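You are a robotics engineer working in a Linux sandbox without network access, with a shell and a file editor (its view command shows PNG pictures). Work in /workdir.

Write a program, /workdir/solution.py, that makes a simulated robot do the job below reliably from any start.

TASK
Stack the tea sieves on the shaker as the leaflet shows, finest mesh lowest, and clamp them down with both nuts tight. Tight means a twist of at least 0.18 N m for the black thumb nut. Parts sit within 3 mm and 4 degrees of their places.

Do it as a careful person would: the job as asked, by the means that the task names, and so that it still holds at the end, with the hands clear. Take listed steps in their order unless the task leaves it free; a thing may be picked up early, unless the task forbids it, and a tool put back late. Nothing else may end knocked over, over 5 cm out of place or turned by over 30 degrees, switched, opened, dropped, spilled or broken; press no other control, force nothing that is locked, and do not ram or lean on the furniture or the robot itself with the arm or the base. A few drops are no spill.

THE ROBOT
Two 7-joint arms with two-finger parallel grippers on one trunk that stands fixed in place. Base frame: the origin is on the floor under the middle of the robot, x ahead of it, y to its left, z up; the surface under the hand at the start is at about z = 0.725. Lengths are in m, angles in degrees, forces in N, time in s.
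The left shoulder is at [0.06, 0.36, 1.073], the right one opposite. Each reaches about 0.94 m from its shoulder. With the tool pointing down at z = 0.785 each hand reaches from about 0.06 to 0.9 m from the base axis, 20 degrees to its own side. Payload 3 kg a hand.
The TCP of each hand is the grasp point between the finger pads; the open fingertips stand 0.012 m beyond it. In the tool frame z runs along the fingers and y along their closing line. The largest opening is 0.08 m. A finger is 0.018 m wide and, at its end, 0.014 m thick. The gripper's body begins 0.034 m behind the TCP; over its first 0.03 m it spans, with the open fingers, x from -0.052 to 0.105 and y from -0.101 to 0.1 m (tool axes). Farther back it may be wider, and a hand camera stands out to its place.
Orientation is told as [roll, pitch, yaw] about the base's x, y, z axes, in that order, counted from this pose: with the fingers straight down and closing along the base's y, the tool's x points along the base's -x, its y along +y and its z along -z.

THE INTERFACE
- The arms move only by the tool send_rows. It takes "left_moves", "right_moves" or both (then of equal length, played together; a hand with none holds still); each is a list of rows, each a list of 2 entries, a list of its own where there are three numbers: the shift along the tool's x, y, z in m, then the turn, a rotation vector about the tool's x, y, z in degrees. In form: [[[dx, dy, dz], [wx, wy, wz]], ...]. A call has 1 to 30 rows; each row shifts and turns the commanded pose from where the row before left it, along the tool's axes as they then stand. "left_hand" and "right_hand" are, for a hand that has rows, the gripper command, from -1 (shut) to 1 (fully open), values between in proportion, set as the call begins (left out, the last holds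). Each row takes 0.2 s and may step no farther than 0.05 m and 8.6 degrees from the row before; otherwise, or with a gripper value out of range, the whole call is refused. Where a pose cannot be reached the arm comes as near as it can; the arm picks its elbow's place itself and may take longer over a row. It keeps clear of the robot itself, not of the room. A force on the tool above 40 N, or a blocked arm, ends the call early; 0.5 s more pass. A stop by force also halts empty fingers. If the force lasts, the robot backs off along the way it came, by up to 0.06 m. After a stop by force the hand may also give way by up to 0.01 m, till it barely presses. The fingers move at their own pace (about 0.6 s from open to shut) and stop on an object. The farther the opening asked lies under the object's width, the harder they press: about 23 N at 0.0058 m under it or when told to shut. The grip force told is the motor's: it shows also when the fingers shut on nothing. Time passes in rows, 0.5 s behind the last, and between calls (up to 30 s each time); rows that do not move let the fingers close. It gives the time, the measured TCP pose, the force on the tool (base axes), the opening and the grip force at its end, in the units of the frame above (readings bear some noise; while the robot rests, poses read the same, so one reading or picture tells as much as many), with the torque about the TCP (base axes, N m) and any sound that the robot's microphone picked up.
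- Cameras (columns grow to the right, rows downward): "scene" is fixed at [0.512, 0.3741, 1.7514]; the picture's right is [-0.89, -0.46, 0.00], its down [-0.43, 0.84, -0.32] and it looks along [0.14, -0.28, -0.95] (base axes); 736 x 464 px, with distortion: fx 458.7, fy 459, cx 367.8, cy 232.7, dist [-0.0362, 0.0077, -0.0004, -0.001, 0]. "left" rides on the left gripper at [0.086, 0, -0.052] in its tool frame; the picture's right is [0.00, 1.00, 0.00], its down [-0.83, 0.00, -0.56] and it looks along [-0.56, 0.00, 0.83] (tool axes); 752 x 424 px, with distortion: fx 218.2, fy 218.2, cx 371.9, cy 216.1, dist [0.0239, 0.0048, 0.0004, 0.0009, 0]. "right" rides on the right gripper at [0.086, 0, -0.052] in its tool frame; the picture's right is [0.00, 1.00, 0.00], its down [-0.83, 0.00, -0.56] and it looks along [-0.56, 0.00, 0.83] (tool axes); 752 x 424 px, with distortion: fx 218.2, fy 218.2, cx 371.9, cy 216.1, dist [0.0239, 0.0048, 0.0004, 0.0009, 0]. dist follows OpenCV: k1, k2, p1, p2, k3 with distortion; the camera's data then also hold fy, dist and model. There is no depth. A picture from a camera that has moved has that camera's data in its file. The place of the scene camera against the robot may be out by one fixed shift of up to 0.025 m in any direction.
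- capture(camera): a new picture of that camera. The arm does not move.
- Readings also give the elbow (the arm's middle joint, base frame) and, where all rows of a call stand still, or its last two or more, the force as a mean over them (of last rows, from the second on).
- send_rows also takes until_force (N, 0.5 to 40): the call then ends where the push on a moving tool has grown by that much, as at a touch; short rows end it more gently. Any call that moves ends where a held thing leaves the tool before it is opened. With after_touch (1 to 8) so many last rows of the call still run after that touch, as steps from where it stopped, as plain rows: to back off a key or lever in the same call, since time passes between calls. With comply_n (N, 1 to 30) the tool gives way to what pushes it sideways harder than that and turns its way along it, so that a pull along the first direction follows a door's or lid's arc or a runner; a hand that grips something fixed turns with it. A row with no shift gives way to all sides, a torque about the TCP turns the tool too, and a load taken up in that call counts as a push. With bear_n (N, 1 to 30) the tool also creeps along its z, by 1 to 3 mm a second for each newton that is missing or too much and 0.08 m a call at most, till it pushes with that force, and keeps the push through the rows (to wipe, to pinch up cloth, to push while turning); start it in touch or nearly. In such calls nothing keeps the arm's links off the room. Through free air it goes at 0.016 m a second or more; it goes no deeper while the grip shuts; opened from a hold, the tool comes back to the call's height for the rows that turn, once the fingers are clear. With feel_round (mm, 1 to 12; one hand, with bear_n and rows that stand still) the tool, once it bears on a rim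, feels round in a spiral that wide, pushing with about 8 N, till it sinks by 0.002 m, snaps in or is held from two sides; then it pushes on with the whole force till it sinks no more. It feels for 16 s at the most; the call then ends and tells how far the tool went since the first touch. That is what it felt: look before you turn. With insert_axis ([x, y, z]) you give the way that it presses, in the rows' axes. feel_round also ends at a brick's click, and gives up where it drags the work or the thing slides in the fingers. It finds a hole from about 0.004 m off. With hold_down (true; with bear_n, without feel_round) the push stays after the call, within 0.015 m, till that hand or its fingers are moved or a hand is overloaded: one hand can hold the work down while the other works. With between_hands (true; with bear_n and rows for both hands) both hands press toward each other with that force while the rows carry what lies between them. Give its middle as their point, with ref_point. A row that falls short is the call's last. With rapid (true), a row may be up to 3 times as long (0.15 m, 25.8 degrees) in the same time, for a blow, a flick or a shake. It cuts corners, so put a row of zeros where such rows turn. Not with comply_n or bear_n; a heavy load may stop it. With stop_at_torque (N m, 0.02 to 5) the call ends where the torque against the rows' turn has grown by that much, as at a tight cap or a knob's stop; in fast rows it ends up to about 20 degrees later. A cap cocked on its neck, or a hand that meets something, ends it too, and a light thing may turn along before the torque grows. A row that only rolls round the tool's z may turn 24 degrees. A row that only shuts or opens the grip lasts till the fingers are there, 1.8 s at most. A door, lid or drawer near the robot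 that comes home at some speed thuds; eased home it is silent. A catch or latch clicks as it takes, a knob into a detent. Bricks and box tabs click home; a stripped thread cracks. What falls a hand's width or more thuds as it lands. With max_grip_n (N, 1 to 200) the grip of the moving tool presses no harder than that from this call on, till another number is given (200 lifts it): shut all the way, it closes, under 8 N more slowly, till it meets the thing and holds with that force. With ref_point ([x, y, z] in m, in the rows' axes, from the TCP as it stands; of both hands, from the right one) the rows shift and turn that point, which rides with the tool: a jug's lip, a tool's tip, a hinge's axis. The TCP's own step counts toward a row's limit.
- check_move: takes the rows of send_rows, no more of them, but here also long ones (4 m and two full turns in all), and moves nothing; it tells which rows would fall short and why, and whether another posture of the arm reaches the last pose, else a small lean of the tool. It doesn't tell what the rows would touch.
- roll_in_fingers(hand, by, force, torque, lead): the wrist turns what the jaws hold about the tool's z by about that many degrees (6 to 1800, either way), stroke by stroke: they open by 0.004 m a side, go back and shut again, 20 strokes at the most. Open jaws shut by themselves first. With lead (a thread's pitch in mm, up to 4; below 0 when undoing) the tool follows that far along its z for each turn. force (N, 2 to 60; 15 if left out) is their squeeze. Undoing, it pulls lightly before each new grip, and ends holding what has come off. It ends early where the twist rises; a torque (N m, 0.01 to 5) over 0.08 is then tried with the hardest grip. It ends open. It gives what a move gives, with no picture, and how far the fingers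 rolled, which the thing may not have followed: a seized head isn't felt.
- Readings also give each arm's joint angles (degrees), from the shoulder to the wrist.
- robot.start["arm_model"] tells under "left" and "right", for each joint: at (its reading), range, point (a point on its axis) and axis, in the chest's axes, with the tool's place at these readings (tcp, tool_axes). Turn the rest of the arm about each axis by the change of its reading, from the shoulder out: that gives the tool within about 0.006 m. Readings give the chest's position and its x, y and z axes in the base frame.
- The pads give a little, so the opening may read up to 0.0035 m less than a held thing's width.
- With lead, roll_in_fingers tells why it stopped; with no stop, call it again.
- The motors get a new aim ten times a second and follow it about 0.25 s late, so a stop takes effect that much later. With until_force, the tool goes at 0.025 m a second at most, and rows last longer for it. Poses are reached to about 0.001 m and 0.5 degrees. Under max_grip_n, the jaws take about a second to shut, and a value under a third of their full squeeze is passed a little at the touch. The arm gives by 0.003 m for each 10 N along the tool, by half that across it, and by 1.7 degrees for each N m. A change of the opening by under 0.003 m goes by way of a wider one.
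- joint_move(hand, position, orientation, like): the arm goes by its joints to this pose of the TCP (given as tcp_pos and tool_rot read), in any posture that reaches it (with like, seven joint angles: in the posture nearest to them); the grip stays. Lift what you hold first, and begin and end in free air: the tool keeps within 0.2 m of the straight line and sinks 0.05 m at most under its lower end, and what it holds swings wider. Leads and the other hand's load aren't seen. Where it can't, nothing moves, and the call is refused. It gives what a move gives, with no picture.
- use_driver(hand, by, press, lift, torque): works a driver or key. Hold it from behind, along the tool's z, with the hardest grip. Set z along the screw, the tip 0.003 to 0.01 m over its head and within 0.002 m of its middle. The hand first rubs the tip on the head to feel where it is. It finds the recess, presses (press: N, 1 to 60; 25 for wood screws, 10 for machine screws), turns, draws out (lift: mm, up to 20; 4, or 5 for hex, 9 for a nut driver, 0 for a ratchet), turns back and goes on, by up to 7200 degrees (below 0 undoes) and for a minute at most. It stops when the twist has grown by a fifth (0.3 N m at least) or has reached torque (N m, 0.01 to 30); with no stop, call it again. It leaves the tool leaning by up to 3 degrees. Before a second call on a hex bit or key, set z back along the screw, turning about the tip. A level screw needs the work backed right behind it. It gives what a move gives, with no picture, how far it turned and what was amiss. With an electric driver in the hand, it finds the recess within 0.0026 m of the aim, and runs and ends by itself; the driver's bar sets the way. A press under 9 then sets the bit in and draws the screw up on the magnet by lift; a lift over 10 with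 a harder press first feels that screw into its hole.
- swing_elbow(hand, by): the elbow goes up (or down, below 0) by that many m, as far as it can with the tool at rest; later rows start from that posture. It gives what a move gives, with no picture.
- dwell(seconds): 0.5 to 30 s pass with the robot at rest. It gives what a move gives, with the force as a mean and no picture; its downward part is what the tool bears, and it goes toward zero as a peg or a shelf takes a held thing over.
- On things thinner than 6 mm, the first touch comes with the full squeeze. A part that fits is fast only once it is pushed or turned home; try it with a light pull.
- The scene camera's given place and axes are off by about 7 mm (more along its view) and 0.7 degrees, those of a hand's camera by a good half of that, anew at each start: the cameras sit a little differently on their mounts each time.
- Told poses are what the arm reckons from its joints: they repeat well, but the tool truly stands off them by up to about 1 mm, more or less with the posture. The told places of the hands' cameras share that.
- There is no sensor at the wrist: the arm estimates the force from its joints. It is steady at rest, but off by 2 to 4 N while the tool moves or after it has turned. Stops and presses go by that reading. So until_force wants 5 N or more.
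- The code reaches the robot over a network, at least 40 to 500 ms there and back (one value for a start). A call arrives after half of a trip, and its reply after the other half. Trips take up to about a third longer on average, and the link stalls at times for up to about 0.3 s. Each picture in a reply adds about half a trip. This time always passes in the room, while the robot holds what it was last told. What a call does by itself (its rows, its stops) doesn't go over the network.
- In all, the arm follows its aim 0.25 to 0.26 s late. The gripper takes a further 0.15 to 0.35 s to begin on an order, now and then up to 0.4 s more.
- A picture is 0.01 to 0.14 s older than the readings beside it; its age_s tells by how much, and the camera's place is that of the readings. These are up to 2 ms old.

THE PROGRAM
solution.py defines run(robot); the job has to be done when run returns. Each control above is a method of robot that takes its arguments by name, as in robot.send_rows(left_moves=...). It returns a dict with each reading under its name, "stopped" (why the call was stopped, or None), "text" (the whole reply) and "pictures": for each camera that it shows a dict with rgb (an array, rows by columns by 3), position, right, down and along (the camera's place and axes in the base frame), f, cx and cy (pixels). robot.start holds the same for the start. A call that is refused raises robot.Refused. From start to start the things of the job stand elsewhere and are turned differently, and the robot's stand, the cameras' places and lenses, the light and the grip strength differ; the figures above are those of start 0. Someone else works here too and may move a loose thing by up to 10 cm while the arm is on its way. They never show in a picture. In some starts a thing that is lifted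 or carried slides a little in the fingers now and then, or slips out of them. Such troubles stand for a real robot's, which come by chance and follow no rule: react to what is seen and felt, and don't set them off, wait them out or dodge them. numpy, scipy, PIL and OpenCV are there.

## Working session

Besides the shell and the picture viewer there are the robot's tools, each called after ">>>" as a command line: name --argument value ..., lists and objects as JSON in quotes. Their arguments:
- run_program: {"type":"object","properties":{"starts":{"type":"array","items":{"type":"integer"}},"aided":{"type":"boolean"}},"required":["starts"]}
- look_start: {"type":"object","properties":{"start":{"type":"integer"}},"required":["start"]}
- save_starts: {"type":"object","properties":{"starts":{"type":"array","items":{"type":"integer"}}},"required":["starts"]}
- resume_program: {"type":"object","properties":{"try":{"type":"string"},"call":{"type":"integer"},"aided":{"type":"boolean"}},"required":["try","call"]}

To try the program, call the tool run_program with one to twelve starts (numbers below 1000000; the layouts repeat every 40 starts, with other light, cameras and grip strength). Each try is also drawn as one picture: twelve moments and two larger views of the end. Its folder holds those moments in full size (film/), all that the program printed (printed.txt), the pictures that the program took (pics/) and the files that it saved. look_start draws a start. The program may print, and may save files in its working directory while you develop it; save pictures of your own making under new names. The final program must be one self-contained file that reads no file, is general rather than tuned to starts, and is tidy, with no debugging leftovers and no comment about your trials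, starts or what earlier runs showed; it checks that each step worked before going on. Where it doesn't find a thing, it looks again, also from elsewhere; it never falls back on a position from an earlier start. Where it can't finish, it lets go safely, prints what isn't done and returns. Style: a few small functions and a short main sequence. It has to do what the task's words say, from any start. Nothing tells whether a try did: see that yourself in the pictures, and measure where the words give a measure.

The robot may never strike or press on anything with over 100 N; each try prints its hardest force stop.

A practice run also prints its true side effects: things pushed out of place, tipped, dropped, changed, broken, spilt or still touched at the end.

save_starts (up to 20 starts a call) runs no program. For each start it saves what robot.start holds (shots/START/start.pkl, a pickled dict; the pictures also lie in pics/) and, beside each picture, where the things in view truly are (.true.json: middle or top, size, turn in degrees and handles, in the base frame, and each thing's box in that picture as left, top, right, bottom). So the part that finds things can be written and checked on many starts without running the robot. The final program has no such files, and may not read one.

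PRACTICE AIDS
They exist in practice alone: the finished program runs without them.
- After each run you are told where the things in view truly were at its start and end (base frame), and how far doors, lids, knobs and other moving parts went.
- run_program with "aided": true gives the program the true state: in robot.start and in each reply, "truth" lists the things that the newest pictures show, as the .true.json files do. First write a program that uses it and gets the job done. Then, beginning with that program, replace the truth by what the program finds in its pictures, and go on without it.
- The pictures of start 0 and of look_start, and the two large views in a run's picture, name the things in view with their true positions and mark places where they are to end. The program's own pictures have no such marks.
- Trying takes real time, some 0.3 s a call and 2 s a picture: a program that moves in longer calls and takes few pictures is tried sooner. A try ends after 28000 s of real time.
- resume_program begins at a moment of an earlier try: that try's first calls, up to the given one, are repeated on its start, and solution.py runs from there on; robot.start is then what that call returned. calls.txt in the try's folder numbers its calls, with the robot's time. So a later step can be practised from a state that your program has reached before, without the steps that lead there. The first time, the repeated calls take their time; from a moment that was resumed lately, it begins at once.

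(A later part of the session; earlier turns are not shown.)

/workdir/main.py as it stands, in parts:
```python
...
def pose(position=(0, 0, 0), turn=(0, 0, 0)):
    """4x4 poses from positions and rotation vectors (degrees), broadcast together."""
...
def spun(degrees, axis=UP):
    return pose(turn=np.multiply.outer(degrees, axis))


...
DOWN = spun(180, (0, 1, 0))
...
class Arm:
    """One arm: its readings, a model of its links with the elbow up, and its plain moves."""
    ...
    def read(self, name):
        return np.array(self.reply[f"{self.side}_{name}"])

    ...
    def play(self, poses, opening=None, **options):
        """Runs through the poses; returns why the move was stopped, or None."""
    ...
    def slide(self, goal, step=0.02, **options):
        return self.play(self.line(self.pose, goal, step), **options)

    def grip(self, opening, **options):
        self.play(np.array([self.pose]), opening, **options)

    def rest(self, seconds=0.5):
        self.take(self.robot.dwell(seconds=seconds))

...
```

>>> resume_program --try "runs/011_start6" --call 199 --aided true

```text
start 6: the program ran to its end; ended at 375 s after 22 calls; force stops 0; side effects: none; picture: runs/014_start6/film.png
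truly, at the start (base frame, m): sieve pan middle [0.475, -0.27, 0.752], turned -90.0 degrees; blue sieve middle [0.62, -0.27, 0.752], turned -90.0 degrees; green sieve middle [0.64, 0.361, 0.752], turned -63.0 degrees; yellow sieve middle [0.444, 0.383, 0.752], turned -122.0 degrees; red sieve middle [0.62, -0.14, 0.752], turned -90.0 degrees; sieve lid middle [0.475, -0.135, 0.747], turned -90.0 degrees; clamp bar middle [0.379, -0.159, 0.73], turned -88.0 degrees; black thumb nut middle [0.461, 0.215, 0.741], turned -123.0 degrees; black thumb nut middle [0.672, 0.212, 0.741], turned -167.0 degrees; shaker base middle [0.6, 0.04, 0.854], turned -90.0 degrees; sieve set board middle [0.55, 0.04, 0.729], turned -90.0 degrees; folded teal t-shirt middle [0.574, -0.519, 0.754], turned -89.0 degrees; folded teal t-shirt middle [0.591, -0.514, 0.734], turned -91.0 degrees; sieve leaflet middle [0.877, 0.108, 0.858], turned -98.0 degrees
truly, at the end (base frame, m): sieve pan middle [0.6, 0.039, 0.788], turned -90.0 degrees; blue sieve middle [0.599, 0.04, 0.818], turned -90.0 degrees; green sieve middle [0.599, 0.04, 0.848], turned -64.0 degrees; yellow sieve middle [0.6, 0.04, 0.878], turned -123.0 degrees; red sieve middle [0.6, 0.04, 0.908], turned -90.0 degrees; sieve lid middle [0.6, 0.041, 0.933], turned -89.0 degrees; clamp bar middle [0.599, 0.041, 0.953], turned -90.0 degrees; black thumb nut middle [0.6, 0.116, 0.966], turned -148.0 degrees; black thumb nut middle [0.6, -0.036, 0.973], turned 150.0 degrees; shaker base middle [0.6, 0.04, 0.854], turned -90.0 degrees; sieve set board middle [0.55, 0.04, 0.729], turned -90.0 degrees; folded teal t-shirt middle [0.574, -0.519, 0.754], turned -89.0 degrees; sieve leaflet middle [0.877, 0.108, 0.858], turned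 -98.0 degrees; folded teal t-shirt middle [0.591, -0.514, 0.734], turned -91.0 degrees
-148.0, 0, [0.958, 0.974]), ([0.672, 0.214, 1.013], -167.0, 0, [1.005, 1.021])]
above t 359.8 real 21 None [ 0.5995 -0.036   1.022 ] [   0.3  -20.1 -135.2] 0.0306 [-1.2 -0.6  1. ] [ 0.19  0.09 -0.25] [   5.1   29.9   32.4   89.9    4.6   67.8 -102.6] [ 0.0295  0.0473 -0.0077] -110.0
hover t 361.0 real 23 None [ 0.6005 -0.0358  0.9954] [   0.3  -20.1 -135.2] 0.0306 [-1.5 -0.7  0.5] [ 0.32 -0.01 -0.07] [   5.3   31.5   32.    91.6    4.1   64.8 -103.1] [ 0.0309  0.0498 -0.008 ] -111.0
hover t 361.8 real 24 None [ 0.5994 -0.0361  0.9965] [  -0.2  -19.9 -135. ] 0.0306 [-1.7  1.3  1.6] [ 0.17 -0.26 -0.07] [   5.6   31.5   31.9   91.2    3.8   65.4 -102.7] [ 0.0313  0.0493 -0.0078] -111.0
hover t 362.5 real 25 None [ 0.5995 -0.0361  0.9964] [  -0.2  -19.9 -135. ] 0.0306 [-2.5  0.7  0.7] [ 0.23 -0.33 -0.12] [   5.6   31.5   31.9   91.2    3.8   65.4 -102.7] [ 0.0312  0.0493 -0.0077] -111.0
[([0.599, 0.041, 0.953], -90.0, 0, [0.948, 0.958]), ([0.599, -0.036, 0.989], 148.0, 1, [0.981, 0.997])]
touch t 365.1 real 32 stopped in row 10 (left hand): the force on the tool changed by as much as was asked; the commanded pose now lies on the row's line, as far along as the tool got [ 0.6001 -0.0359  0.9807] [  -0.2  -20.  -135. ] 0.0304 [ 0.2 -1.3  1.6] [0.1  0.   0.04] [   5.7   32.6   31.6   91.9    3.5   63.8 -103. ] [ 0.0318  0.0506 -0.0089] -111.0
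[([0.599, 0.041, 0.953], -90.0, 0, [0.948, 0.958]), ([0.6, -0.036, 0.973], 149.0, 0, [0.965, 0.981])]
zero t 365.9 real 37 None [ 0.6001 -0.0358  0.9807] [   0.   -20.2 -134.6] 0.0302 [0.4 0.2 0.8] [0.   0.11 0.06] [   5.5   32.5   31.7   92.3    3.8   63.3 -102.9] [ 0.0318  0.0511 -0.0085] -111.0
zero t 366.7 real 39 None [ 0.6001 -0.0358  0.9807] [   0.   -20.2 -134.6] 0.0302 [ 1.8 -0.4  0.3] [-0.03  0.14  0.11] [   5.5   32.5   31.7   92.3    3.9   63.3 -102.9] [ 0.0318  0.0511 -0.0085] -111.0
open t 367.9 real 42 None [ 0.6001 -0.0358  0.9806] [   0.   -20.2 -134.6] 0.0483 [ 0.6 -0.4  2.1] [0.05 0.04 0.01] [   5.5   32.5   31.7   92.3    3.9   63.3 -102.9] [ 0.0318  0.0511 -0.0085] -111.0
[([0.599, 0.041, 0.953], -90.0, 0, [0.948, 0.958]), ([0.6, -0.036, 0.973], 150.0, 0, [0.965, 0.981])]
x t 374.7 real 49 None [ 0.5997 -0.0365  1.0204] [-0.1 -0.3 69.9] 0.0483 [ 5.8 -1.8 -0.6] [-0.17  0.63  0.23] [ 38.   23.7  -2.   93.4   0.5  62.9 105.9] [-0.002  -0.003  -0.0006] 106.0
[([0.599, 0.041, 0.953], -90.0, 0, [0.948, 0.958]), ([0.6, 0.116, 0.966], -148.0, 0, [0.958, 0.974]), ([0.6, -0.036, 0.973], 150.0, 0, [0.965, 0.981])]
```

```bash
cd /workdir && tail -3 runs/014_start6/calls.txt; cat > solution.py <<'E'
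import sys; sys.path.insert(0,'/workdir')
from main import *
import time
np.set_printoptions(precision=4,suppress=True,linewidth=200)
def run(robot):
    if 'left_tcp_pos' not in robot.start: robot.start=robot.dwell(seconds=0.5)
    A=Arm(robot,'left'); t0=time.time()
    def tr(name): return [(t['centre'],t['yaw'],t['tilt']) for t in robot.capture(camera=A.side)['truth'] if t['name'] in name]
    N=('black thumb nut','clamp bar')
    def st(s): print(s,'t %.1f real %.0f'%(A.reply['t'],time.time()-t0),A.reply['stopped'],A.pose[:3,3],A.read('tool_rot'),A.opening,A.read('gripper_force'),A.read('ft_force'),A.read('ft_torque'),A.read('joint angles')[6])
    def T(p,yaw,lean=0): return pose(p)@spun(yaw)@spun(lean,(0,1,0))@DOWN
    def turn(a,b,z0,z1,step,**k):
        n=int(abs(a-b)/step)+1; s=np.arange(0,n+1)/n
        A.play(T(np.c_[.6+0*s,-.036+0*s,z0+(z1-z0)*s],a+(b-a)*s),**k)
    z=.982
    A.slide(T((.6,-.036,z),70)); st('down')
    for i in range(6):
        z1=z-.00125*280/360
        turn(70,-210,z,z1,[8,14,23][i%3],opening=0,stop_at_torque=.5); st('in'); z=z1
        if A.reply['stopped']: break
        A.grip(.044); st('opened'); print(tr(N))
        turn(-210,70,z,z,23); st('back')
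E
```

```text
219 368.9 s send_rows
220 374.7 s send_rows
221 374.8 s capture
```

>>> resume_program --try "runs/014_start6" --call 220 --aided true

```text
start 6: the program ran to its end; ended at 441 s after 27 calls; force stops 0; side effects: none; picture: runs/015_start6/film.png
truly, at the start (base frame, m): sieve pan middle [0.475, -0.27, 0.752], turned -90.0 degrees; blue sieve middle [0.62, -0.27, 0.752], turned -90.0 degrees; green sieve middle [0.64, 0.361, 0.752], turned -63.0 degrees; yellow sieve middle [0.444, 0.383, 0.752], turned -122.0 degrees; red sieve middle [0.62, -0.14, 0.752], turned -90.0 degrees; sieve lid middle [0.475, -0.135, 0.747], turned -90.0 degrees; clamp bar middle [0.379, -0.159, 0.73], turned -88.0 degrees; black thumb nut middle [0.461, 0.215, 0.741], turned -123.0 degrees; black thumb nut middle [0.672, 0.212, 0.741], turned -167.0 degrees; shaker base middle [0.6, 0.04, 0.854], turned -90.0 degrees; sieve set board middle [0.55, 0.04, 0.729], turned -90.0 degrees; folded teal t-shirt middle [0.574, -0.519, 0.754], turned -89.0 degrees; folded teal t-shirt middle [0.591, -0.514, 0.734], turned -91.0 degrees; sieve leaflet middle [0.877, 0.108, 0.858], turned -98.0 degrees
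truly, at the end (base frame, m): sieve pan middle [0.6, 0.039, 0.788], turned -90.0 degrees; blue sieve middle [0.599, 0.04, 0.818], turned -90.0 degrees; green sieve middle [0.599, 0.04, 0.848], turned -64.0 degrees; yellow sieve middle [0.599, 0.04, 0.878], turned -123.0 degrees; red sieve middle [0.599, 0.04, 0.908], turned -90.0 degrees; sieve lid middle [0.599, 0.041, 0.933], turned -89.0 degrees; clamp bar middle [0.599, 0.041, 0.953], turned -90.0 degrees; black thumb nut middle [0.6, 0.116, 0.966], turned -149.0 degrees; black thumb nut middle [0.6, -0.036, 0.968], turned -67.0 degrees; shaker base middle [0.6, 0.04, 0.854], turned -90.0 degrees; sieve set board middle [0.55, 0.04, 0.729], turned -90.0 degrees; sieve leaflet middle [0.877, 0.108, 0.858], turned -98.0 degrees; folded teal t-shirt middle [0.574, -0.519, 0.754], turned -89.0 degrees; folded teal t-shirt middle [0.591, -0.514, 0.734], turned -91.0 degrees
985 -0.036   0.9817] [ 0.5  0.1 70.5] 0.0439 0.0 [ 4.2 -0.1 -2.3] [-0.38  0.37  0.12] 106.1
in t 394.2 real 49 None [ 0.6001 -0.0357  0.9805] [  0.1   0.2 149.9] 0.0312 27.4 [-3.7 -1.   0.8] [ 0.48 -0.33 -0.17] -159.7
opened t 395.3 real 52 None [ 0.5998 -0.036   0.9807] [ -0.4   0.1 149.9] 0.0443 0.0 [-5.7 -0.1  2.4] [ 0.22 -0.43 -0.26] -159.4
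[([0.599, 0.041, 0.953], -90.0, 0), ([0.6, 0.116, 0.966], -149.0, 0), ([0.6, -0.036, 0.971], -47.0, 0)]
back t 398.8 real 56 None [ 0.5999 -0.0365  0.9806] [-0.2  0.2 70.4] 0.0443 0.0 [ 1.3 -1.8 -1.2] [0.21 0.04 0.02] 105.8
in t 402.2 real 67 None [ 0.6002 -0.0357  0.9791] [  0.2   0.1 149.2] 0.0298 27.6 [-4.8  0.8  5.7] [ 0.17 -0.45 -0.19] -160.3
opened t 403.4 real 69 None [ 0.6002 -0.0355  0.9781] [  0.1   0.  149.2] 0.0439 0.0 [-4.2  0.7  3.9] [ 0.09 -0.41 -0.22] -160.3
[([0.599, 0.041, 0.953], -90.0, 0), ([0.6, 0.116, 0.966], -149.0, 0), ([0.6, -0.036, 0.97], 42.0, 0)]
back t 406.9 real 73 None [ 0.6002 -0.0361  0.9796] [ 0.1 -0.1 70.4] 0.0439 0.1 [-1.3 -0.6  0.3] [-0.08 -0.15  0.01] 105.9
in t 416.9 real 103 None [ 0.6    -0.0355  0.9778] [  0.1  -0.1 149.7] 0.0312 27.7 [ 1.4  1.  -3.9] [-0.02  0.26  0.08] -159.8
opened t 419.3 real 106 None [ 0.5999 -0.0358  0.9789] [  0.1  -0.1 149.7] 0.0441 0.0 [ 0.2 -0.4 -0.5] [0.1  0.02 0.2 ] -159.8
[([0.599, 0.041, 0.953], -90.0, 0), ([0.6, 0.116, 0.966], -149.0, 0), ([0.6, -0.036, 0.97], 127.0, 0)]
back t 422.8 real 111 None [ 0.6002 -0.0357  0.9784] [-0.1 -0.1 70.7] 0.0441 0.1 [ 4.5 -0.4 -3.5] [-0.24  0.45  0.36] 106.2
in t 427.7 real 127 None [ 0.6009 -0.0363  0.9775] [ -0.1   0.1 148.9] 0.031 27.7 [-0.7  2.4  2.4] [ 0.08 -0.22 -0.39] -160.4
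opened t 429.2 real 130 None [ 0.5997 -0.0362  0.9779] [ -0.1   0.1 149.4] 0.0441 0.0 [-3.8  0.8  2.2] [ 0.25 -0.28 -0.23] -159.9
[([0.599, 0.041, 0.953], -90.0, 0), ([0.6, 0.116, 0.966], -149.0, 0), ([0.6, -0.036, 0.969], -150.0, 0)]
back t 432.6 real 135 None [ 0.6007 -0.0359  0.977 ] [ 0.1  0.2 70.4] 0.0441 0.0 [-0.2  1.2  0.1] [-0.11 -0.07 -0.21] 105.6
in t 436.0 real 149 None [ 0.6015 -0.0364  0.9761] [  0.    0.3 149.4] 0.03 28.3 [ 4.4 -1.7  1.5] [ 0.13 -0.12 -0.16] -159.9
opened t 437.4 real 153 None [ 0.6014 -0.0365  0.9761] [  0.    0.2 149.2] 0.0439 0.0 [-4.5 -0.8  2.5] [ 0.55 -0.34 -0.04] -160.2
[([0.599, 0.041, 0.953], -90.0, 0), ([0.6, 0.116, 0.966], -149.0, 0), ([0.6, -0.036, 0.968], -67.0, 0)]
back t 440.8 real 156 None [ 0.5982 -0.0356  0.9762] [ 0.1  0.  70.9] 0.0439 0.0 [ 0.4 -0.7  0.9] [-0.13  0.1   0.14] 106.4
```

```bash
cd /workdir && cat runs/015_start6/printed.txt; tail -3 runs/015_start6/calls.txt
```

```text
down t 375.6 real 1 None [ 0.6007 -0.0356  0.9814] [ 0.   0.4 70.2] 0.0483 0.0 [ 5.4 -1.7 -3. ] [-0.12  0.51  0.21] 105.6
in t 384.2 real 26 None [ 0.6013 -0.0364  0.9816] [ -0.3   0.3 149.9] 0.031 28.9 [ 4.8 -1.   0.3] [-0.2  -0.06 -0.02] -159.5
opened t 385.7 real 29 None [ 0.6012 -0.0365  0.9816] [ -0.2   0.3 149.7] 0.0439 0.0 [0.6 0.2 0.7] [-0.12  0.16 -0.05] -159.7
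[([0.599, 0.041, 0.953], -90.0, 0), ([0.6, 0.116, 0.966], -148.0, 0), ([0.6, -0.036, 0.972], -129.0, 0)]
back t 389.2 real 34 None [ 0.5985 -0.036   0.9817] [ 0.5  0.1 70.5] 0.0439 0.0 [ 4.2 -0.1 -2.3] [-0.38  0.37  0.12] 106.1
in t 394.2 real 49 None [ 0.6001 -0.0357  0.9805] [  0.1   0.2 149.9] 0.0312 27.4 [-3.7 -1.   0.8] [ 0.48 -0.33 -0.17] -159.7
opened t 395.3 real 52 None [ 0.5998 -0.036   0.9807] [ -0.4   0.1 149.9] 0.0443 0.0 [-5.7 -0.1  2.4] [ 0.22 -0.43 -0.26] -159.4
[([0.599, 0.041, 0.953], -90.0, 0), ([0.6, 0.116, 0.966], -149.0, 0), ([0.6, -0.036, 0.971], -47.0, 0)]
back t 398.8 real 56 None [ 0.5999 -0.0365  0.9806] [-0.2  0.2 70.4] 0.0443 0.0 [ 1.3 -1.8 -1.2] [0.21 0.04 0.02] 105.8
in t 402.2 real 67 None [ 0.6002 -0.0357  0.9791] [  0.2   0.1 149.2] 0.0298 27.6 [-4.8  0.8  5.7] [ 0.17 -0.45 -0.19] -160.3
opened t 403.4 real 69 None [ 0.6002 -0.0355  0.9781] [  0.1   0.  149.2] 0.0439 0.0 [-4.2  0.7  3.9] [ 0.09 -0.41 -0.22] -160.3
[([0.599, 0.041, 0.953], -90.0, 0), ([0.6, 0.116, 0.966], -149.0, 0), ([0.6, -0.036, 0.97], 42.0, 0)]
back t 406.9 real 73 None [ 0.6002 -0.0361  0.9796] [ 0.1 -0.1 70.4] 0.0439 0.1 [-1.3 -0.6  0.3] [-0.08 -0.15  0.01] 105.9
in t 416.9 real 103 None [ 0.6    -0.0355  0.9778] [  0.1  -0.1 149.7] 0.0312 27.7 [ 1.4  1.  -3.9] [-0.02  0.26  0.08] -159.8
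opened t 419.3 real 106 None [ 0.5999 -0.0358  0.9789] [  0.1  -0.1 149.7] 0.0441 0.0 [ 0.2 -0.4 -0.5] [0.1  0.02 0.2 ] -159.8
[([0.599, 0.041, 0.953], -90.0, 0), ([0.6, 0.116, 0.966], -149.0, 0), ([0.6, -0.036, 0.97], 127.0, 0)]
back t 422.8 real 111 None [ 0.6002 -0.0357  0.9784] [-0.1 -0.1 70.7] 0.0441 0.1 [ 4.5 -0.4 -3.5] [-0.24  0.45  0.36] 106.2
in t 427.7 real 127 None [ 0.6009 -0.0363  0.9775] [ -0.1   0.1 148.9] 0.031 27.7 [-0.7  2.4  2.4] [ 0.08 -0.22 -0.39] -160.4
opened t 429.2 real 130 None [ 0.5997 -0.0362  0.9779] [ -0.1   0.1 149.4] 0.0441 0.0 [-3.8  0.8  2.2] [ 0.25 -0.28 -0.23] -159.9
[([0.599, 0.041, 0.953], -90.0, 0), ([0.6, 0.116, 0.966], -149.0, 0), ([0.6, -0.036, 0.969], -150.0, 0)]
back t 432.6 real 135 None [ 0.6007 -0.0359  0.977 ] [ 0.1  0.2 70.4] 0.0441 0.0 [-0.2  1.2  0.1] [-0.11 -0.07 -0.21] 105.6
in t 436.0 real 149 None [ 0.6015 -0.0364  0.9761] [  0.    0.3 149.4] 0.03 28.3 [ 4.4 -1.7  1.5] [ 0.13 -0.12 -0.16] -159.9
opened t 437.4 real 153 None [ 0.6014 -0.0365  0.9761] [  0.    0.2 149.2] 0.0439 0.0 [-4.5 -0.8  2.5] [ 0.55 -0.34 -0.04] -160.2
[([0.599, 0.041, 0.953], -90.0, 0), ([0.6, 0.116, 0.966], -149.0, 0), ([0.6, -0.036, 0.968], -67.0, 0)]
back t 440.8 real 156 None [ 0.5982 -0.0356  0.9762] [ 0.1  0.  70.9] 0.0439 0.0 [ 0.4 -0.7  0.9] [-0.13  0.1   0.14] 106.4
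245 437.4 s send_rows
246 437.4 s capture
247 440.8 s send_rows
```

```bash
cd /workdir && cat > solution.py <<'E'
import sys; sys.path.insert(0,'/workdir')
from main import *
import time
np.set_printoptions(precision=4,suppress=True,linewidth=200)
def run(robot):
    if 'left_tcp_pos' not in robot.start: robot.start=robot.dwell(seconds=0.5)
    A=Arm(robot,'left'); t0=time.time()
    def tr(name): return [(t['centre'][2],t['yaw'],t['tilt']) for t in robot.capture(camera=A.side)['truth'] if t['name'] in name]
    N=('black thumb nut','clamp bar','sieve lid','shaker base')
    def st(s): print(s,'t %.1f real %.0f'%(A.reply['t'],time.time()-t0),A.reply['stopped'],A.pose[:3,3],A.read('tool_rot'),A.opening,A.read('gripper_force'),A.read('ft_force'),A.read('ft_torque'),A.read('joint angles')[6],[ (k,v) for k,v in A.reply.items() if 'sound' in k or 'mic' in k])
    def T(p,yaw,lean=0): return pose(p)@spun(yaw)@spun(lean,(0,1,0))@DOWN
    def turn(a,b,z0,z1,step,**k):
        n=int(abs(a-b)/step)+1; s=np.arange(0,n+1)/n
        A.play(T(np.c_[.6+0*s,-.036+0*s,z0+(z1-z0)*s],a+(b-a)*s),**k)
    def tq(n=5):
        o=[]
        for i in range(n): A.rest(); o.append(A.read('ft_torque')[2])
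        return np.array(o),np.mean(o).round(2)
    z=.9762
    turn(70,-210,z,z-.001,14,opening=0,stop_at_torque=.5); st('in'); z-=.001
    print(tq(8)); print(A.reply['text']); A.grip(.044); print(tq(8)); turn(-210,70,z,z,23); A.slide(T((.6,-.036,z),70)); A.grip(0); print(tr(N))
    for y in range(70,-200,-20):
        turn(y,y-20,z,z,5); st(str(y-20)); print('   ',tq(3),tr(N))
E
```

```text
(no output)
```

>>> resume_program --try "runs/015_start6" --call 247 --aided true

```text
start 6: the program ran to its end; ended at 541 s after 92 calls; force stops 0; side effects: sieve nut1 is still touched; picture: runs/016_start6/film.png
truly, at the start (base frame, m): sieve pan middle [0.475, -0.27, 0.752], turned -90.0 degrees; blue sieve middle [0.62, -0.27, 0.752], turned -90.0 degrees; green sieve middle [0.64, 0.361, 0.752], turned -63.0 degrees; yellow sieve middle [0.444, 0.383, 0.752], turned -122.0 degrees; red sieve middle [0.62, -0.14, 0.752], turned -90.0 degrees; sieve lid middle [0.475, -0.135, 0.747], turned -90.0 degrees; clamp bar middle [0.379, -0.159, 0.73], turned -88.0 degrees; black thumb nut middle [0.461, 0.215, 0.741], turned -123.0 degrees; black thumb nut middle [0.672, 0.212, 0.741], turned -167.0 degrees; shaker base middle [0.6, 0.04, 0.854], turned -90.0 degrees; sieve set board middle [0.55, 0.04, 0.729], turned -90.0 degrees; folded teal t-shirt middle [0.574, -0.519, 0.754], turned -89.0 degrees; folded teal t-shirt middle [0.591, -0.514, 0.734], turned -91.0 degrees; sieve leaflet middle [0.877, 0.108, 0.858], turned -98.0 degrees
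truly, at the end (base frame, m): sieve pan middle [0.6, 0.039, 0.788], turned -90.0 degrees; blue sieve middle [0.599, 0.04, 0.818], turned -90.0 degrees; green sieve middle [0.599, 0.039, 0.848], turned -64.0 degrees; yellow sieve middle [0.599, 0.039, 0.878], turned -123.0 degrees; red sieve middle [0.599, 0.04, 0.908], turned -91.0 degrees; sieve lid middle [0.599, 0.04, 0.933], turned -89.0 degrees; clamp bar middle [0.599, 0.04, 0.953], turned -90.0 degrees; black thumb nut middle [0.6, 0.116, 0.966], turned -149.0 degrees; black thumb nut middle [0.6, -0.036, 0.966], turned 95.0 degrees; shaker base middle [0.6, 0.04, 0.854], turned -90.0 degrees; sieve set board middle [0.55, 0.04, 0.729], turned -90.0 degrees; sieve leaflet middle [0.877, 0.108, 0.858], turned -98.0 degrees; folded teal t-shirt middle [0.574, -0.519, 0.754], turned -89.0 degrees; folded teal t-shirt middle [0.591, -0.514, 0.734], turned -91.0 degrees
, (0.854, -90.0, 0)]
-50 t 497.1 real 197 None [ 0.6001 -0.0358  0.9748] [  0.3   0.  -50. ] 0.0312 28.2 [-3.3  2.5 -0.2] [ 0.47 -0.28 -0.07] -8.4 []
    (array([-0.05, -0.05, -0.04]), np.float64(-0.05)) [(0.933, -89.0, 0), (0.953, -90.0, 0), (0.966, -149.0, 0), (0.966, -107.0, 0), (0.854, -90.0, 0)]
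-70 t 502.2 real 219 None [ 0.6001 -0.0359  0.9748] [ -0.1   0.1 -70. ] 0.0312 28.1 [-3.6  4.4 -0.9] [ 0.33 -0.58 -0.09] -27.7 []
    (array([-0.12, -0.16, -0.21]), np.float64(-0.16)) [(0.933, -89.0, 0), (0.953, -90.0, 0), (0.966, -128.0, 0), (0.854, -90.0, 0)]
-90 t 507.2 real 242 None [ 0.6001 -0.036   0.9748] [ -0.3   0.  -89.8] 0.0312 27.6 [-1.9  4.4 -3.6] [ 0.25 -0.35 -0.03] -46.5 []
    (array([-0.05, -0.04, -0.06]), np.float64(-0.05)) [(0.933, -89.0, 0), (0.953, -90.0, 0), (0.966, -148.0, 0), (0.854, -90.0, 0)]
-110 t 512.4 real 266 None [ 0.6001 -0.0361  0.9748] [  -0.1   -0.2 -110. ] 0.0312 27.9 [-2.   4.9 -2.1] [ 0.28 -0.41 -0.12] -65.6 []
    (array([-0.07, -0.06, -0.09]), np.float64(-0.07)) [(0.933, -89.0, 0), (0.953, -90.0, 0), (0.966, -168.0, 0), (0.854, -90.0, 0)]
-130 t 517.4 real 290 None [ 0.5999 -0.0362  0.9744] [   0.1   -0.1 -129.7] 0.0312 27.9 [-0.8  3.2 -3.6] [ 0.3  -0.16 -0.12] -84.1 []
    (array([-0.13, -0.13, -0.16]), np.float64(-0.14)) [(0.933, -89.0, 0), (0.953, -90.0, 0), (0.966, 172.0, 0), (0.854, -90.0, 0)]
-150 t 522.5 real 313 None [ 0.5998 -0.0362  0.9744] [   0.    -0.1 -149.9] 0.0312 28.2 [-5.3  1.2 -7.4] [ 0.37 -0.35 -0.23] -103.1 []
    (array([-0.22, -0.22, -0.21]), np.float64(-0.22)) [(0.933, -89.0, 0), (0.953, -90.0, 0), (0.966, -149.0, 0), (0.966, 152.0, 0), (0.854, -90.0, 0)]
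-170 t 527.5 real 333 None [ 0.5998 -0.0362  0.9743] [  -0.1   -0.2 -170.3] 0.0312 27.6 [ -6.6   0.7 -11.1] [ 0.33 -0.34 -0.15] -122.2 []
    (array([-0.21, -0.15, -0.13]), np.float64(-0.16)) [(0.933, -89.0, 0), (0.953, -90.0, 0), (0.966, -149.0, 0), (0.966, 132.0, 0), (0.854, -90.0, 0)]
-190 t 532.6 real 356 None [ 0.6001 -0.0358  0.976 ] [ -0.2   0.1 170.3] 0.0312 27.4 [ -6.7   0.2 -10.9] [ 0.24 -0.21 -0.16] -140.3 []
    (array([-0.19, -0.22, -0.23]), np.float64(-0.21)) [(0.933, -89.0, 0), (0.953, -90.0, 0), (0.966, -149.0, 0), (0.966, 115.0, 0), (0.854, -90.0, 0)]
-210 t 537.6 real 377 None [ 0.6002 -0.0359  0.9763] [  0.    0.2 150.2] 0.0312 28.1 [-6.2  3.  -5.3] [ 0.19 -0.45 -0.19] -159.1 []
    (array([-0.26, -0.22, -0.3 ]), np.float64(-0.26)) [(0.933, -89.0, 0), (0.953, -90.0, 0), (0.966, -149.0, 0), (0.966, 95.0, 0), (0.854, -90.0, 0)]
```

```bash
cd /workdir && cat runs/016_start6/printed.txt; tail -3 runs/016_start6/calls.txt
```

```text
in t 445.8 real 23 None [ 0.6001 -0.0358  0.9756] [  0.    0.  149.5] 0.0306 28.0 [-3.8 -0.2  2.7] [ 0.39 -0.22 -0.2 ] -159.8 []
(array([-0.28, -0.27, -0.25, -0.24, -0.24, -0.26, -0.26, -0.24]), np.float64(-0.26))
t: 454.3
left_tcp_pos: [0.6001, -0.0358, 0.9756]
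left_tool_rot: [0.0, 0.0, 149.5]
left_ft_force: [-4.7, 0.4, 3.1]
left_mean force: [-4.68, 0.27, 3.0]
left_ft_torque: [0.43, -0.31, -0.24]
left_opening: 0.0306
left_gripper_force: 28.2
left_joint angles: [1.8, 33.1, 41.4, 95.5, -24.4, 60.8, -159.8]
left_elbow: [0.282, 0.298, 1.304]
right_tcp_pos: [0.4005, -0.3993, 1.0495]
right_tool_rot: [0.0, -0.1, 89.7]
right_ft_force: [-0.6, -1.1, -0.3]
right_mean force: [-0.36, -0.92, -0.49]
right_ft_torque: [0.0, 0.09, -0.05]
right_opening: 0.0498
right_gripper_force: 0.2
right_joint angles: [28.5, -42.6, -33.2, 154.9, -24.0, 64.7, -76.1]
right_elbow: [-0.0621, -0.478, 1.3518]
chest position: [0.0001, 0.0001, 1.073]
chest axes: [[1.0, 0.0, -0.0001], [0.0, 1.0, 0.0], [0.0001, 0.0, 1.0]]
(array([-0.27, -0.27, -0.24, -0.18, -0.13, -0.1 , -0.1 , -0.09]), np.float64(-0.17))
[(0.933, -89.0, 0), (0.953, -90.0, 0), (0.967, 12.0, 0), (0.854, -90.0, 0)]
50 t 471.9 real 87 None [ 0.6    -0.0358  0.9751] [-0.1 -0.2 50.1] 0.0312 27.6 [-1.2 -0.6 -0.3] [ 0.24 -0.12 -0.06] 86.6 []
    (array([-0.07, -0.09, -0.06]), np.float64(-0.07)) [(0.933, -89.0, 0), (0.953, -90.0, 0), (0.966, -149.0, 0), (0.967, -7.0, 0), (0.854, -90.0, 0)]
30 t 476.9 real 109 None [ 0.6    -0.0358  0.975 ] [-0.1 -0.2 29.6] 0.0312 28.6 [-4.   2.4  1.3] [ 0.18 -0.31  0.03] 67.1 []
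    (array([0.04, 0.04, 0.05]), np.float64(0.04)) [(0.933, -89.0, 0), (0.953, -90.0, 0), (0.966, -149.0, 0), (0.966, -27.0, 0), (0.854, -90.0, 0)]
10 t 482.0 real 131 None [ 0.6    -0.0358  0.975 ] [-0.1  0.3 10.4] 0.0312 28.4 [-5.6  2.7  0.8] [ 0.16 -0.26 -0.13] 48.5 []
    (array([-0.09, -0.08, -0.08]), np.float64(-0.08)) [(0.933, -89.0, 0), (0.953, -90.0, 0), (0.966, -149.0, 0), (0.966, -47.0, 0), (0.854, -90.0, 0)]
-10 t 487.0 real 153 None [ 0.6    -0.0358  0.9749] [ -0.1   0.1 -10.3] 0.0312 27.9 [-3.6  3.4  1.4] [ 0.14  0.05 -0.11] 28.9 []
    (array([-0.13, -0.11, -0.14]), np.float64(-0.13)) [(0.933, -89.0, 0), (0.953, -90.0, 0), (0.966, -149.0, 0), (0.966, -67.0, 0), (0.854, -90.0, 0)]
-30 t 492.1 real 174 None [ 0.6    -0.0358  0.9749] [  0.1  -0.2 -29.8] 0.0312 28.3 [-1.8  4.6  0.3] [ 0.15 -0.12 -0.19] 10.6 []
    (array([-0.18, -0.2 , -0.19]), np.float64(-0.19)) [(0.933, -89.0, 0), (0.953, -90.0, 0), (0.966, -149.0, 0), (0.966, -87.0, 0), (0.854, -90.0, 0)]
-50 t 497.1 real 197 None [ 0.6001 -0.0358  0.9748] [  0.3   0.  -50. ] 0.0312 28.2 [-3.3  2.5 -0.2] [ 0.47 -0.28 -0.07] -8.4 []
    (array([-0.05, -0.05, -0.04]), np.float64(-0.05)) [(0.933, -89.0, 0), (0.953, -90.0, 0), (0.966, -149.0, 0), (0.966, -107.0, 0), (0.854, -90.0, 0)]
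-70 t 502.2 real 219 None [ 0.6001 -0.0359  0.9748] [ -0.1   0.1 -70. ] 0.0312 28.1 [-3.6  4.4 -0.9] [ 0.33 -0.58 -0.09] -27.7 []
    (array([-0.12, -0.16, -0.21]), np.float64(-0.16)) [(0.933, -89.0, 0), (0.953, -90.0, 0), (0.966, -128.0, 0), (0.854, -90.0, 0)]
-90 t 507.2 real 242 None [ 0.6001 -0.036   0.9748] [ -0.3   0.  -89.8] 0.0312 27.6 [-1.9  4.4 -3.6] [ 0.25 -0.35 -0.03] -46.5 []
    (array([-0.05, -0.04, -0.06]), np.float64(-0.05)) [(0.933, -89.0, 0), (0.953, -90.0, 0), (0.966, -148.0, 0), (0.854, -90.0, 0)]
-110 t 512.4 real 266 None [ 0.6001 -0.0361  0.9748] [  -0.1   -0.2 -110. ] 0.0312 27.9 [-2.   4.9 -2.1] [ 0.28 -0.41 -0.12] -65.6 []
    (array([-0.07, -0.06, -0.09]), np.float64(-0.07)) [(0.933, -89.0, 0), (0.953, -90.0, 0), (0.966, -168.0, 0), (0.854, -90.0, 0)]
-130 t 517.4 real 290 None [ 0.5999 -0.0362  0.9744] [   0.1   -0.1 -129.7] 0.0312 27.9 [-0.8  3.2 -3.6] [ 0.3  -0.16 -0.12] -84.1 []
    (array([-0.13, -0.13, -0.16]), np.float64(-0.14)) [(0.933, -89.0, 0), (0.953, -90.0, 0), (0.966, 172.0, 0), (0.854, -90.0, 0)]
-150 t 522.5 real 313 None [ 0.5998 -0.0362  0.9744] [   0.    -0.1 -149.9] 0.0312 28.2 [-5.3  1.2 -7.4] [ 0.37 -0.35 -0.23] -103.1 []
    (array([-0.22, -0.22, -0.21]), np.float64(-0.22)) [(0.933, -89.0, 0), (0.953, -90.0, 0), (0.966, -149.0, 0), (0.966, 152.0, 0), (0.854, -90.0, 0)]
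-170 t 527.5 real 333 None [ 0.5998 -0.0362  0.9743] [  -0.1   -0.2 -170.3] 0.0312 27.6 [ -6.6   0.7 -11.1] [ 0.33 -0.34 -0.15] -122.2 []
    (array([-0.21, -0.15, -0.13]), np.float64(-0.16)) [(0.933, -89.0, 0), (0.953, -90.0, 0), (0.966, -149.0, 0), (0.966, 132.0, 0), (0.854, -90.0, 0)]
-190 t 532.6 real 356 None [ 0.6001 -0.0358  0.976 ] [ -0.2   0.1 170.3] 0.0312 27.4 [ -6.7   0.2 -10.9] [ 0.24 -0.21 -0.16] -140.3 []
    (array([-0.19, -0.22, -0.23]), np.float64(-0.21)) [(0.933, -89.0, 0), (0.953, -90.0, 0), (0.966, -149.0, 0), (0.966, 115.0, 0), (0.854, -90.0, 0)]
-210 t 537.6 real 377 None [ 0.6002 -0.0359  0.9763] [  0.    0.2 150.2] 0.0312 28.1 [-6.2  3.  -5.3] [ 0.19 -0.45 -0.19] -159.1 []
    (array([-0.26, -0.22, -0.3 ]), np.float64(-0.26)) [(0.933, -89.0, 0), (0.953, -90.0, 0), (0.966, -149.0, 0), (0.966, 95.0, 0), (0.854, -90.0, 0)]
337 539.7 s dwell
338 540.8 s dwell
339 540.8 s capture
```

```bash
cd /workdir && python3 - <<'E'
s=open('solution.py').read()
i=s.index('    z=.9762')
s=s[:i]+'''    z=.975
    A.grip(.044); print(tq(2)); turn(-210,70,z,z,23); A.slide(T((.6,-.036,z),70)); A.grip(0); print(tr(N)); st('0')
    for y in range(70,-200,-20):
        turn(y,y-20,z,z,7); st(str(y-20)); print('   ',tr(N),[l for l in A.reply['text'].split('\\n') if not l.startswith(('left_','right_','chest','t:'))])
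'''
open('solution.py','w').write(s)
E
```

```text
(no output)
```

>>> resume_program --try "runs/016_start6" --call 338 --aided true

```text
start 6: the program ran to its end; ended at 571 s after 35 calls; force stops 0; side effects: sieve nut1 is still touched; picture: runs/017_start6/film.png
truly, at the start (base frame, m): sieve pan middle [0.475, -0.27, 0.752], turned -90.0 degrees; blue sieve middle [0.62, -0.27, 0.752], turned -90.0 degrees; green sieve middle [0.64, 0.361, 0.752], turned -63.0 degrees; yellow sieve middle [0.444, 0.383, 0.752], turned -122.0 degrees; red sieve middle [0.62, -0.14, 0.752], turned -90.0 degrees; sieve lid middle [0.475, -0.135, 0.747], turned -90.0 degrees; clamp bar middle [0.379, -0.159, 0.73], turned -88.0 degrees; black thumb nut middle [0.461, 0.215, 0.741], turned -123.0 degrees; black thumb nut middle [0.672, 0.212, 0.741], turned -167.0 degrees; shaker base middle [0.6, 0.04, 0.854], turned -90.0 degrees; sieve set board middle [0.55, 0.04, 0.729], turned -90.0 degrees; folded teal t-shirt middle [0.574, -0.519, 0.754], turned -89.0 degrees; folded teal t-shirt middle [0.591, -0.514, 0.734], turned -91.0 degrees; sieve leaflet middle [0.877, 0.108, 0.858], turned -98.0 degrees
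truly, at the end (base frame, m): sieve pan middle [0.6, 0.039, 0.788], turned -90.0 degrees; blue sieve middle [0.599, 0.04, 0.818], turned -90.0 degrees; green sieve middle [0.599, 0.039, 0.848], turned -64.0 degrees; yellow sieve middle [0.599, 0.039, 0.878], turned -123.0 degrees; red sieve middle [0.599, 0.04, 0.908], turned -91.0 degrees; sieve lid middle [0.599, 0.04, 0.933], turned -89.0 degrees; clamp bar middle [0.599, 0.04, 0.953], turned -90.0 degrees; black thumb nut middle [0.6, 0.115, 0.966], turned -149.0 degrees; black thumb nut middle [0.599, -0.037, 0.965], turned 11.0 degrees; shaker base middle [0.6, 0.039, 0.854], turned -90.0 degrees; sieve set board middle [0.55, 0.04, 0.729], turned -90.0 degrees; sieve leaflet middle [0.877, 0.108, 0.858], turned -98.0 degrees; folded teal t-shirt middle [0.574, -0.519, 0.754], turned -89.0 degrees; folded teal t-shirt middle [0.591, -0.514, 0.734], turned -91.0 degrees
(0.965, 26.0, 0), (0.854, -90.0, 0)] ["left joints allow a turn about the tool's z of: [220.0, -140.0]"]
-70 t 560.7 real 60 None [ 0.5995 -0.0355  0.9743] [  0.1   0.  -70.3] 0.0312 27.8 [-0.7  2.6  0.9] [ 0.37  0.01 -0.13] -27.9 []
    [(0.933, -89.0, 0), (0.953, -90.0, 0), (0.966, -149.0, 0), (0.965, 25.0, 0), (0.854, -90.0, 0)] ["left joints allow a turn about the tool's z of: [200.0, -160.0]"]
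-90 t 562.2 real 66 None [ 0.5998 -0.0358  0.9745] [  0.1  -0.1 -89.6] 0.0302 26.7 [-3.8  2.5  2.6] [ 0.55 -0.22  0.37] -46.1 []
    [(0.933, -89.0, 0), (0.953, -90.0, 0), (0.966, -149.0, 0), (0.965, 23.0, 0), (0.854, -90.0, 0)] ["left joints allow a turn about the tool's z of: [180.0, -180.0]"]
-110 t 563.6 real 72 None [ 0.5994 -0.0376  0.975 ] [   0.    -0.2 -110.9] 0.031 27.9 [-3.4  0.8  0.7] [ 0.56 -0.22 -0.09] -66.2 []
    [(0.933, -89.0, 0), (0.953, -90.0, 0), (0.966, -149.0, 0), (0.965, 22.0, 0), (0.854, -90.0, 0)] ["left joints allow a turn about the tool's z of: [160.0, -200.0]"]
-130 t 565.1 real 78 None [ 0.6009 -0.0351  0.9755] [   0.     0.  -129.4] 0.0306 27.2 [-2.2 -1.1  2.2] [ 0.36 -0.34 -0.01] -83.8 []
    [(0.933, -89.0, 0), (0.953, -90.0, 0), (0.966, -149.0, 0), (0.965, 22.0, 0), (0.854, -90.0, 0)] ["left joints allow a turn about the tool's z of: [140.0, -220.0]"]
-150 t 566.5 real 84 None [ 0.5989 -0.0366  0.9758] [  -0.1    0.2 -150.5] 0.0308 27.7 [-5.4  2.   2.7] [ 0.3  -0.37 -0.3 ] -103.4 []
    [(0.933, -89.0, 0), (0.953, -90.0, 0), (0.966, -149.0, 0), (0.965, 22.0, 0), (0.854, -90.0, 0)] ["left joints allow a turn about the tool's z of: [120.0, -240.0]"]
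-170 t 568.0 real 90 None [ 0.6004 -0.036   0.9757] [  -0.1   -0.2 -169.6] 0.031 28.0 [-4.5  0.5  4.6] [ 0.34 -0.15 -0.06] -121.6 []
    [(0.933, -89.0, 0), (0.953, -90.0, 0), (0.966, -149.0, 0), (0.965, 21.0, 0), (0.854, -90.0, 0)] ["left joints allow a turn about the tool's z of: [100.0, -260.0]"]
-190 t 569.5 real 95 None [ 0.5999 -0.0361  0.9747] [  0.1   0.  169.3] 0.0304 26.8 [-5.3  1.   4.6] [ 0.46 -0.43 -0.19] -141.2 []
    [(0.933, -89.0, 0), (0.953, -90.0, 0), (0.966, -149.0, 0), (0.965, 21.0, 0), (0.854, -90.0, 0)] ["left joints allow a turn about the tool's z of: [80.0, -280.0]"]
-210 t 570.9 real 102 None [ 0.5997 -0.0361  0.9745] [ -0.1   0.  150.9] 0.0304 26.6 [-5.3  1.5  2.8] [ 0.42 -0.45  0.02] -158.3 []
    [(0.933, -89.0, 0), (0.953, -90.0, 0), (0.966, -149.0, 0), (0.965, 11.0, 0), (0.854, -90.0, 0)] ["left joints allow a turn about the tool's z of: [60.0, -300.0]"]
```

```bash
cd /workdir && cat runs/017_start6/printed.txt | cut -c1-260; tail -3 runs/017_start6/calls.txt
```

```text
(array([-0.31, -0.28]), np.float64(-0.3))
[(0.933, -89.0, 0), (0.953, -90.0, 0), (0.966, -149.0, 0), (0.966, 95.0, 0), (0.854, -90.0, 0)]
0 t 550.3 real 16 None [ 0.6003 -0.0361  0.9759] [ 0.3 -0.1 69.8] 0.031 27.9 [ 0.4 -1.4  1.8] [ 0.15 -0.11 -0.16] 105.4 []
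50 t 551.7 real 21 None [ 0.6006 -0.0354  0.9754] [-0.1  0.  50.3] 0.03 25.8 [ 1.  -0.8  1.3] [ 0.26 -0.16  0.15] 86.8 []
    [(0.933, -89.0, 0), (0.953, -90.0, 0), (0.966, -149.0, 0), (0.966, 86.0, 0), (0.854, -90.0, 0)] ["left joints allow a turn about the tool's z of: [320.0, -40.0]"]
30 t 553.2 real 29 None [ 0.6006 -0.0357  0.9754] [-0.2 -0.1 30.3] 0.03 24.9 [4.3 0.1 2. ] [ 0.25 -0.03  0.16] 67.7 []
    [(0.933, -89.0, 0), (0.953, -90.0, 0), (0.966, -149.0, 0), (0.966, 66.0, 0), (0.854, -90.0, 0)] ["left joints allow a turn about the tool's z of: [300.0, -60.0]"]
10 t 554.8 real 36 None [ 0.6004 -0.0359  0.9752] [ 0.  -0.2  9.7] 0.03 25.3 [2.8 0.3 3.9] [ 0.15 -0.21  0.06] 48.2 []
    [(0.933, -89.0, 0), (0.953, -90.0, 0), (0.966, -149.0, 0), (0.966, 47.0, 0), (0.854, -90.0, 0)] ["left joints allow a turn about the tool's z of: [280.0, -80.0]"]
-10 t 556.3 real 42 None [ 0.6003 -0.0361  0.9752] [ 0.  -0.2 -9.4] 0.03 25.6 [ 0.4 -0.5  5.8] [ 0.51 -0.21  0.41] 30.0 []
    [(0.933, -89.0, 0), (0.953, -90.0, 0), (0.966, -149.0, 0), (0.965, 29.0, 0), (0.854, -90.0, 0)] ["left joints allow a turn about the tool's z of: [260.0, -100.0]"]
-30 t 557.8 real 48 None [ 0.5984 -0.0354  0.9742] [  0.1   0.7 -30.6] 0.0312 28.2 [-3.2  2.1  4.4] [ 0.36 -0.34 -0.06] 9.8 []
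    [(0.933, -89.0, 0), (0.953, -90.0, 0), (0.966, -149.0, 0), (0.965, 28.0, 0), (0.854, -90.0, 0)] ["left joints allow a turn about the tool's z of: [240.0, -120.0]"]
-50 t 559.2 real 54 None [ 0.6007 -0.0369  0.9742] [  0.   -0.1 -49.7] 0.0302 26.0 [-0.3  1.1  2.2] [ 0.28 -0.1   0.28] -8.2 []
    [(0.933, -89.0, 0), (0.953, -90.0, 0), (0.966, -149.0, 0), (0.965, 26.0, 0), (0.854, -90.0, 0)] ["left joints allow a turn about the tool's z of: [220.0, -140.0]"]
-70 t 560.7 real 60 None [ 0.5995 -0.0355  0.9743] [  0.1   0.  -70.3] 0.0312 27.8 [-0.7  2.6  0.9] [ 0.37  0.01 -0.13] -27.9 []
    [(0.933, -89.0, 0), (0.953, -90.0, 0), (0.966, -149.0, 0), (0.965, 25.0, 0), (0.854, -90.0, 0)] ["left joints allow a turn about the tool's z of: [200.0, -160.0]"]
-90 t 562.2 real 66 None [ 0.5998 -0.0358  0.9745] [  0.1  -0.1 -89.6] 0.0302 26.7 [-3.8  2.5  2.6] [ 0.55 -0.22  0.37] -46.1 []
    [(0.933, -89.0, 0), (0.953, -90.0, 0), (0.966, -149.0, 0), (0.965, 23.0, 0), (0.854, -90.0, 0)] ["left joints allow a turn about the tool's z of: [180.0, -180.0]"]
-110 t 563.6 real 72 None [ 0.5994 -0.0376  0.975 ] [   0.    -0.2 -110.9] 0.031 27.9 [-3.4  0.8  0.7] [ 0.56 -0.22 -0.09] -66.2 []
    [(0.933, -89.0, 0), (0.953, -90.0, 0), (0.966, -149.0, 0), (0.965, 22.0, 0), (0.854, -90.0, 0)] ["left joints allow a turn about the tool's z of: [160.0, -200.0]"]
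-130 t 565.1 real 78 None [ 0.6009 -0.0351  0.9755] [   0.     0.  -129.4] 0.0306 27.2 [-2.2 -1.1  2.2] [ 0.36 -0.34 -0.01] -83.8 []
    [(0.933, -89.0, 0), (0.953, -90.0, 0), (0.966, -149.0, 0), (0.965, 22.0, 0), (0.854, -90.0, 0)] ["left joints allow a turn about the tool's z of: [140.0, -220.0]"]
-150 t 566.5 real 84 None [ 0.5989 -0.0366  0.9758] [  -0.1    0.2 -150.5] 0.0308 27.7 [-5.4  2.   2.7] [ 0.3  -0.37 -0.3 ] -103.4 []
    [(0.933, -89.0, 0), (0.953, -90.0, 0), (0.966, -149.0, 0), (0.965, 22.0, 0), (0.854, -90.0, 0)] ["left joints allow a turn about the tool's z of: [120.0, -240.0]"]
-170 t 568.0 real 90 None [ 0.6004 -0.036   0.9757] [  -0.1   -0.2 -169.6] 0.031 28.0 [-4.5  0.5  4.6] [ 0.34 -0.15 -0.06] -121.6 []
    [(0.933, -89.0, 0), (0.953, -90.0, 0), (0.966, -149.0, 0), (0.965, 21.0, 0), (0.854, -90.0, 0)] ["left joints allow a turn about the tool's z of: [100.0, -260.0]"]
-190 t 569.5 real 95 None [ 0.5999 -0.0361  0.9747] [  0.1   0.  169.3] 0.0304 26.8 [-5.3  1.   4.6] [ 0.46 -0.43 -0.19] -141.2 []
    [(0.933, -89.0, 0), (0.953, -90.0, 0), (0.966, -149.0, 0), (0.965, 21.0, 0), (0.854, -90.0, 0)] ["left joints allow a turn about the tool's z of: [80.0, -280.0]"]
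-210 t 570.9 real 102 None [ 0.5997 -0.0361  0.9745] [ -0.1   0.  150.9] 0.0304 26.6 [-5.3  1.5  2.8] [ 0.42 -0.45  0.02] -158.3 []
    [(0.933, -89.0, 0), (0.953, -90.0, 0), (0.966, -149.0, 0), (0.965, 11.0, 0), (0.854, -90.0, 0)] ["left joints allow a turn about the tool's z of: [60.0, -300.0]"]
371 569.5 s capture
372 570.9 s send_rows
373 571.0 s capture
```

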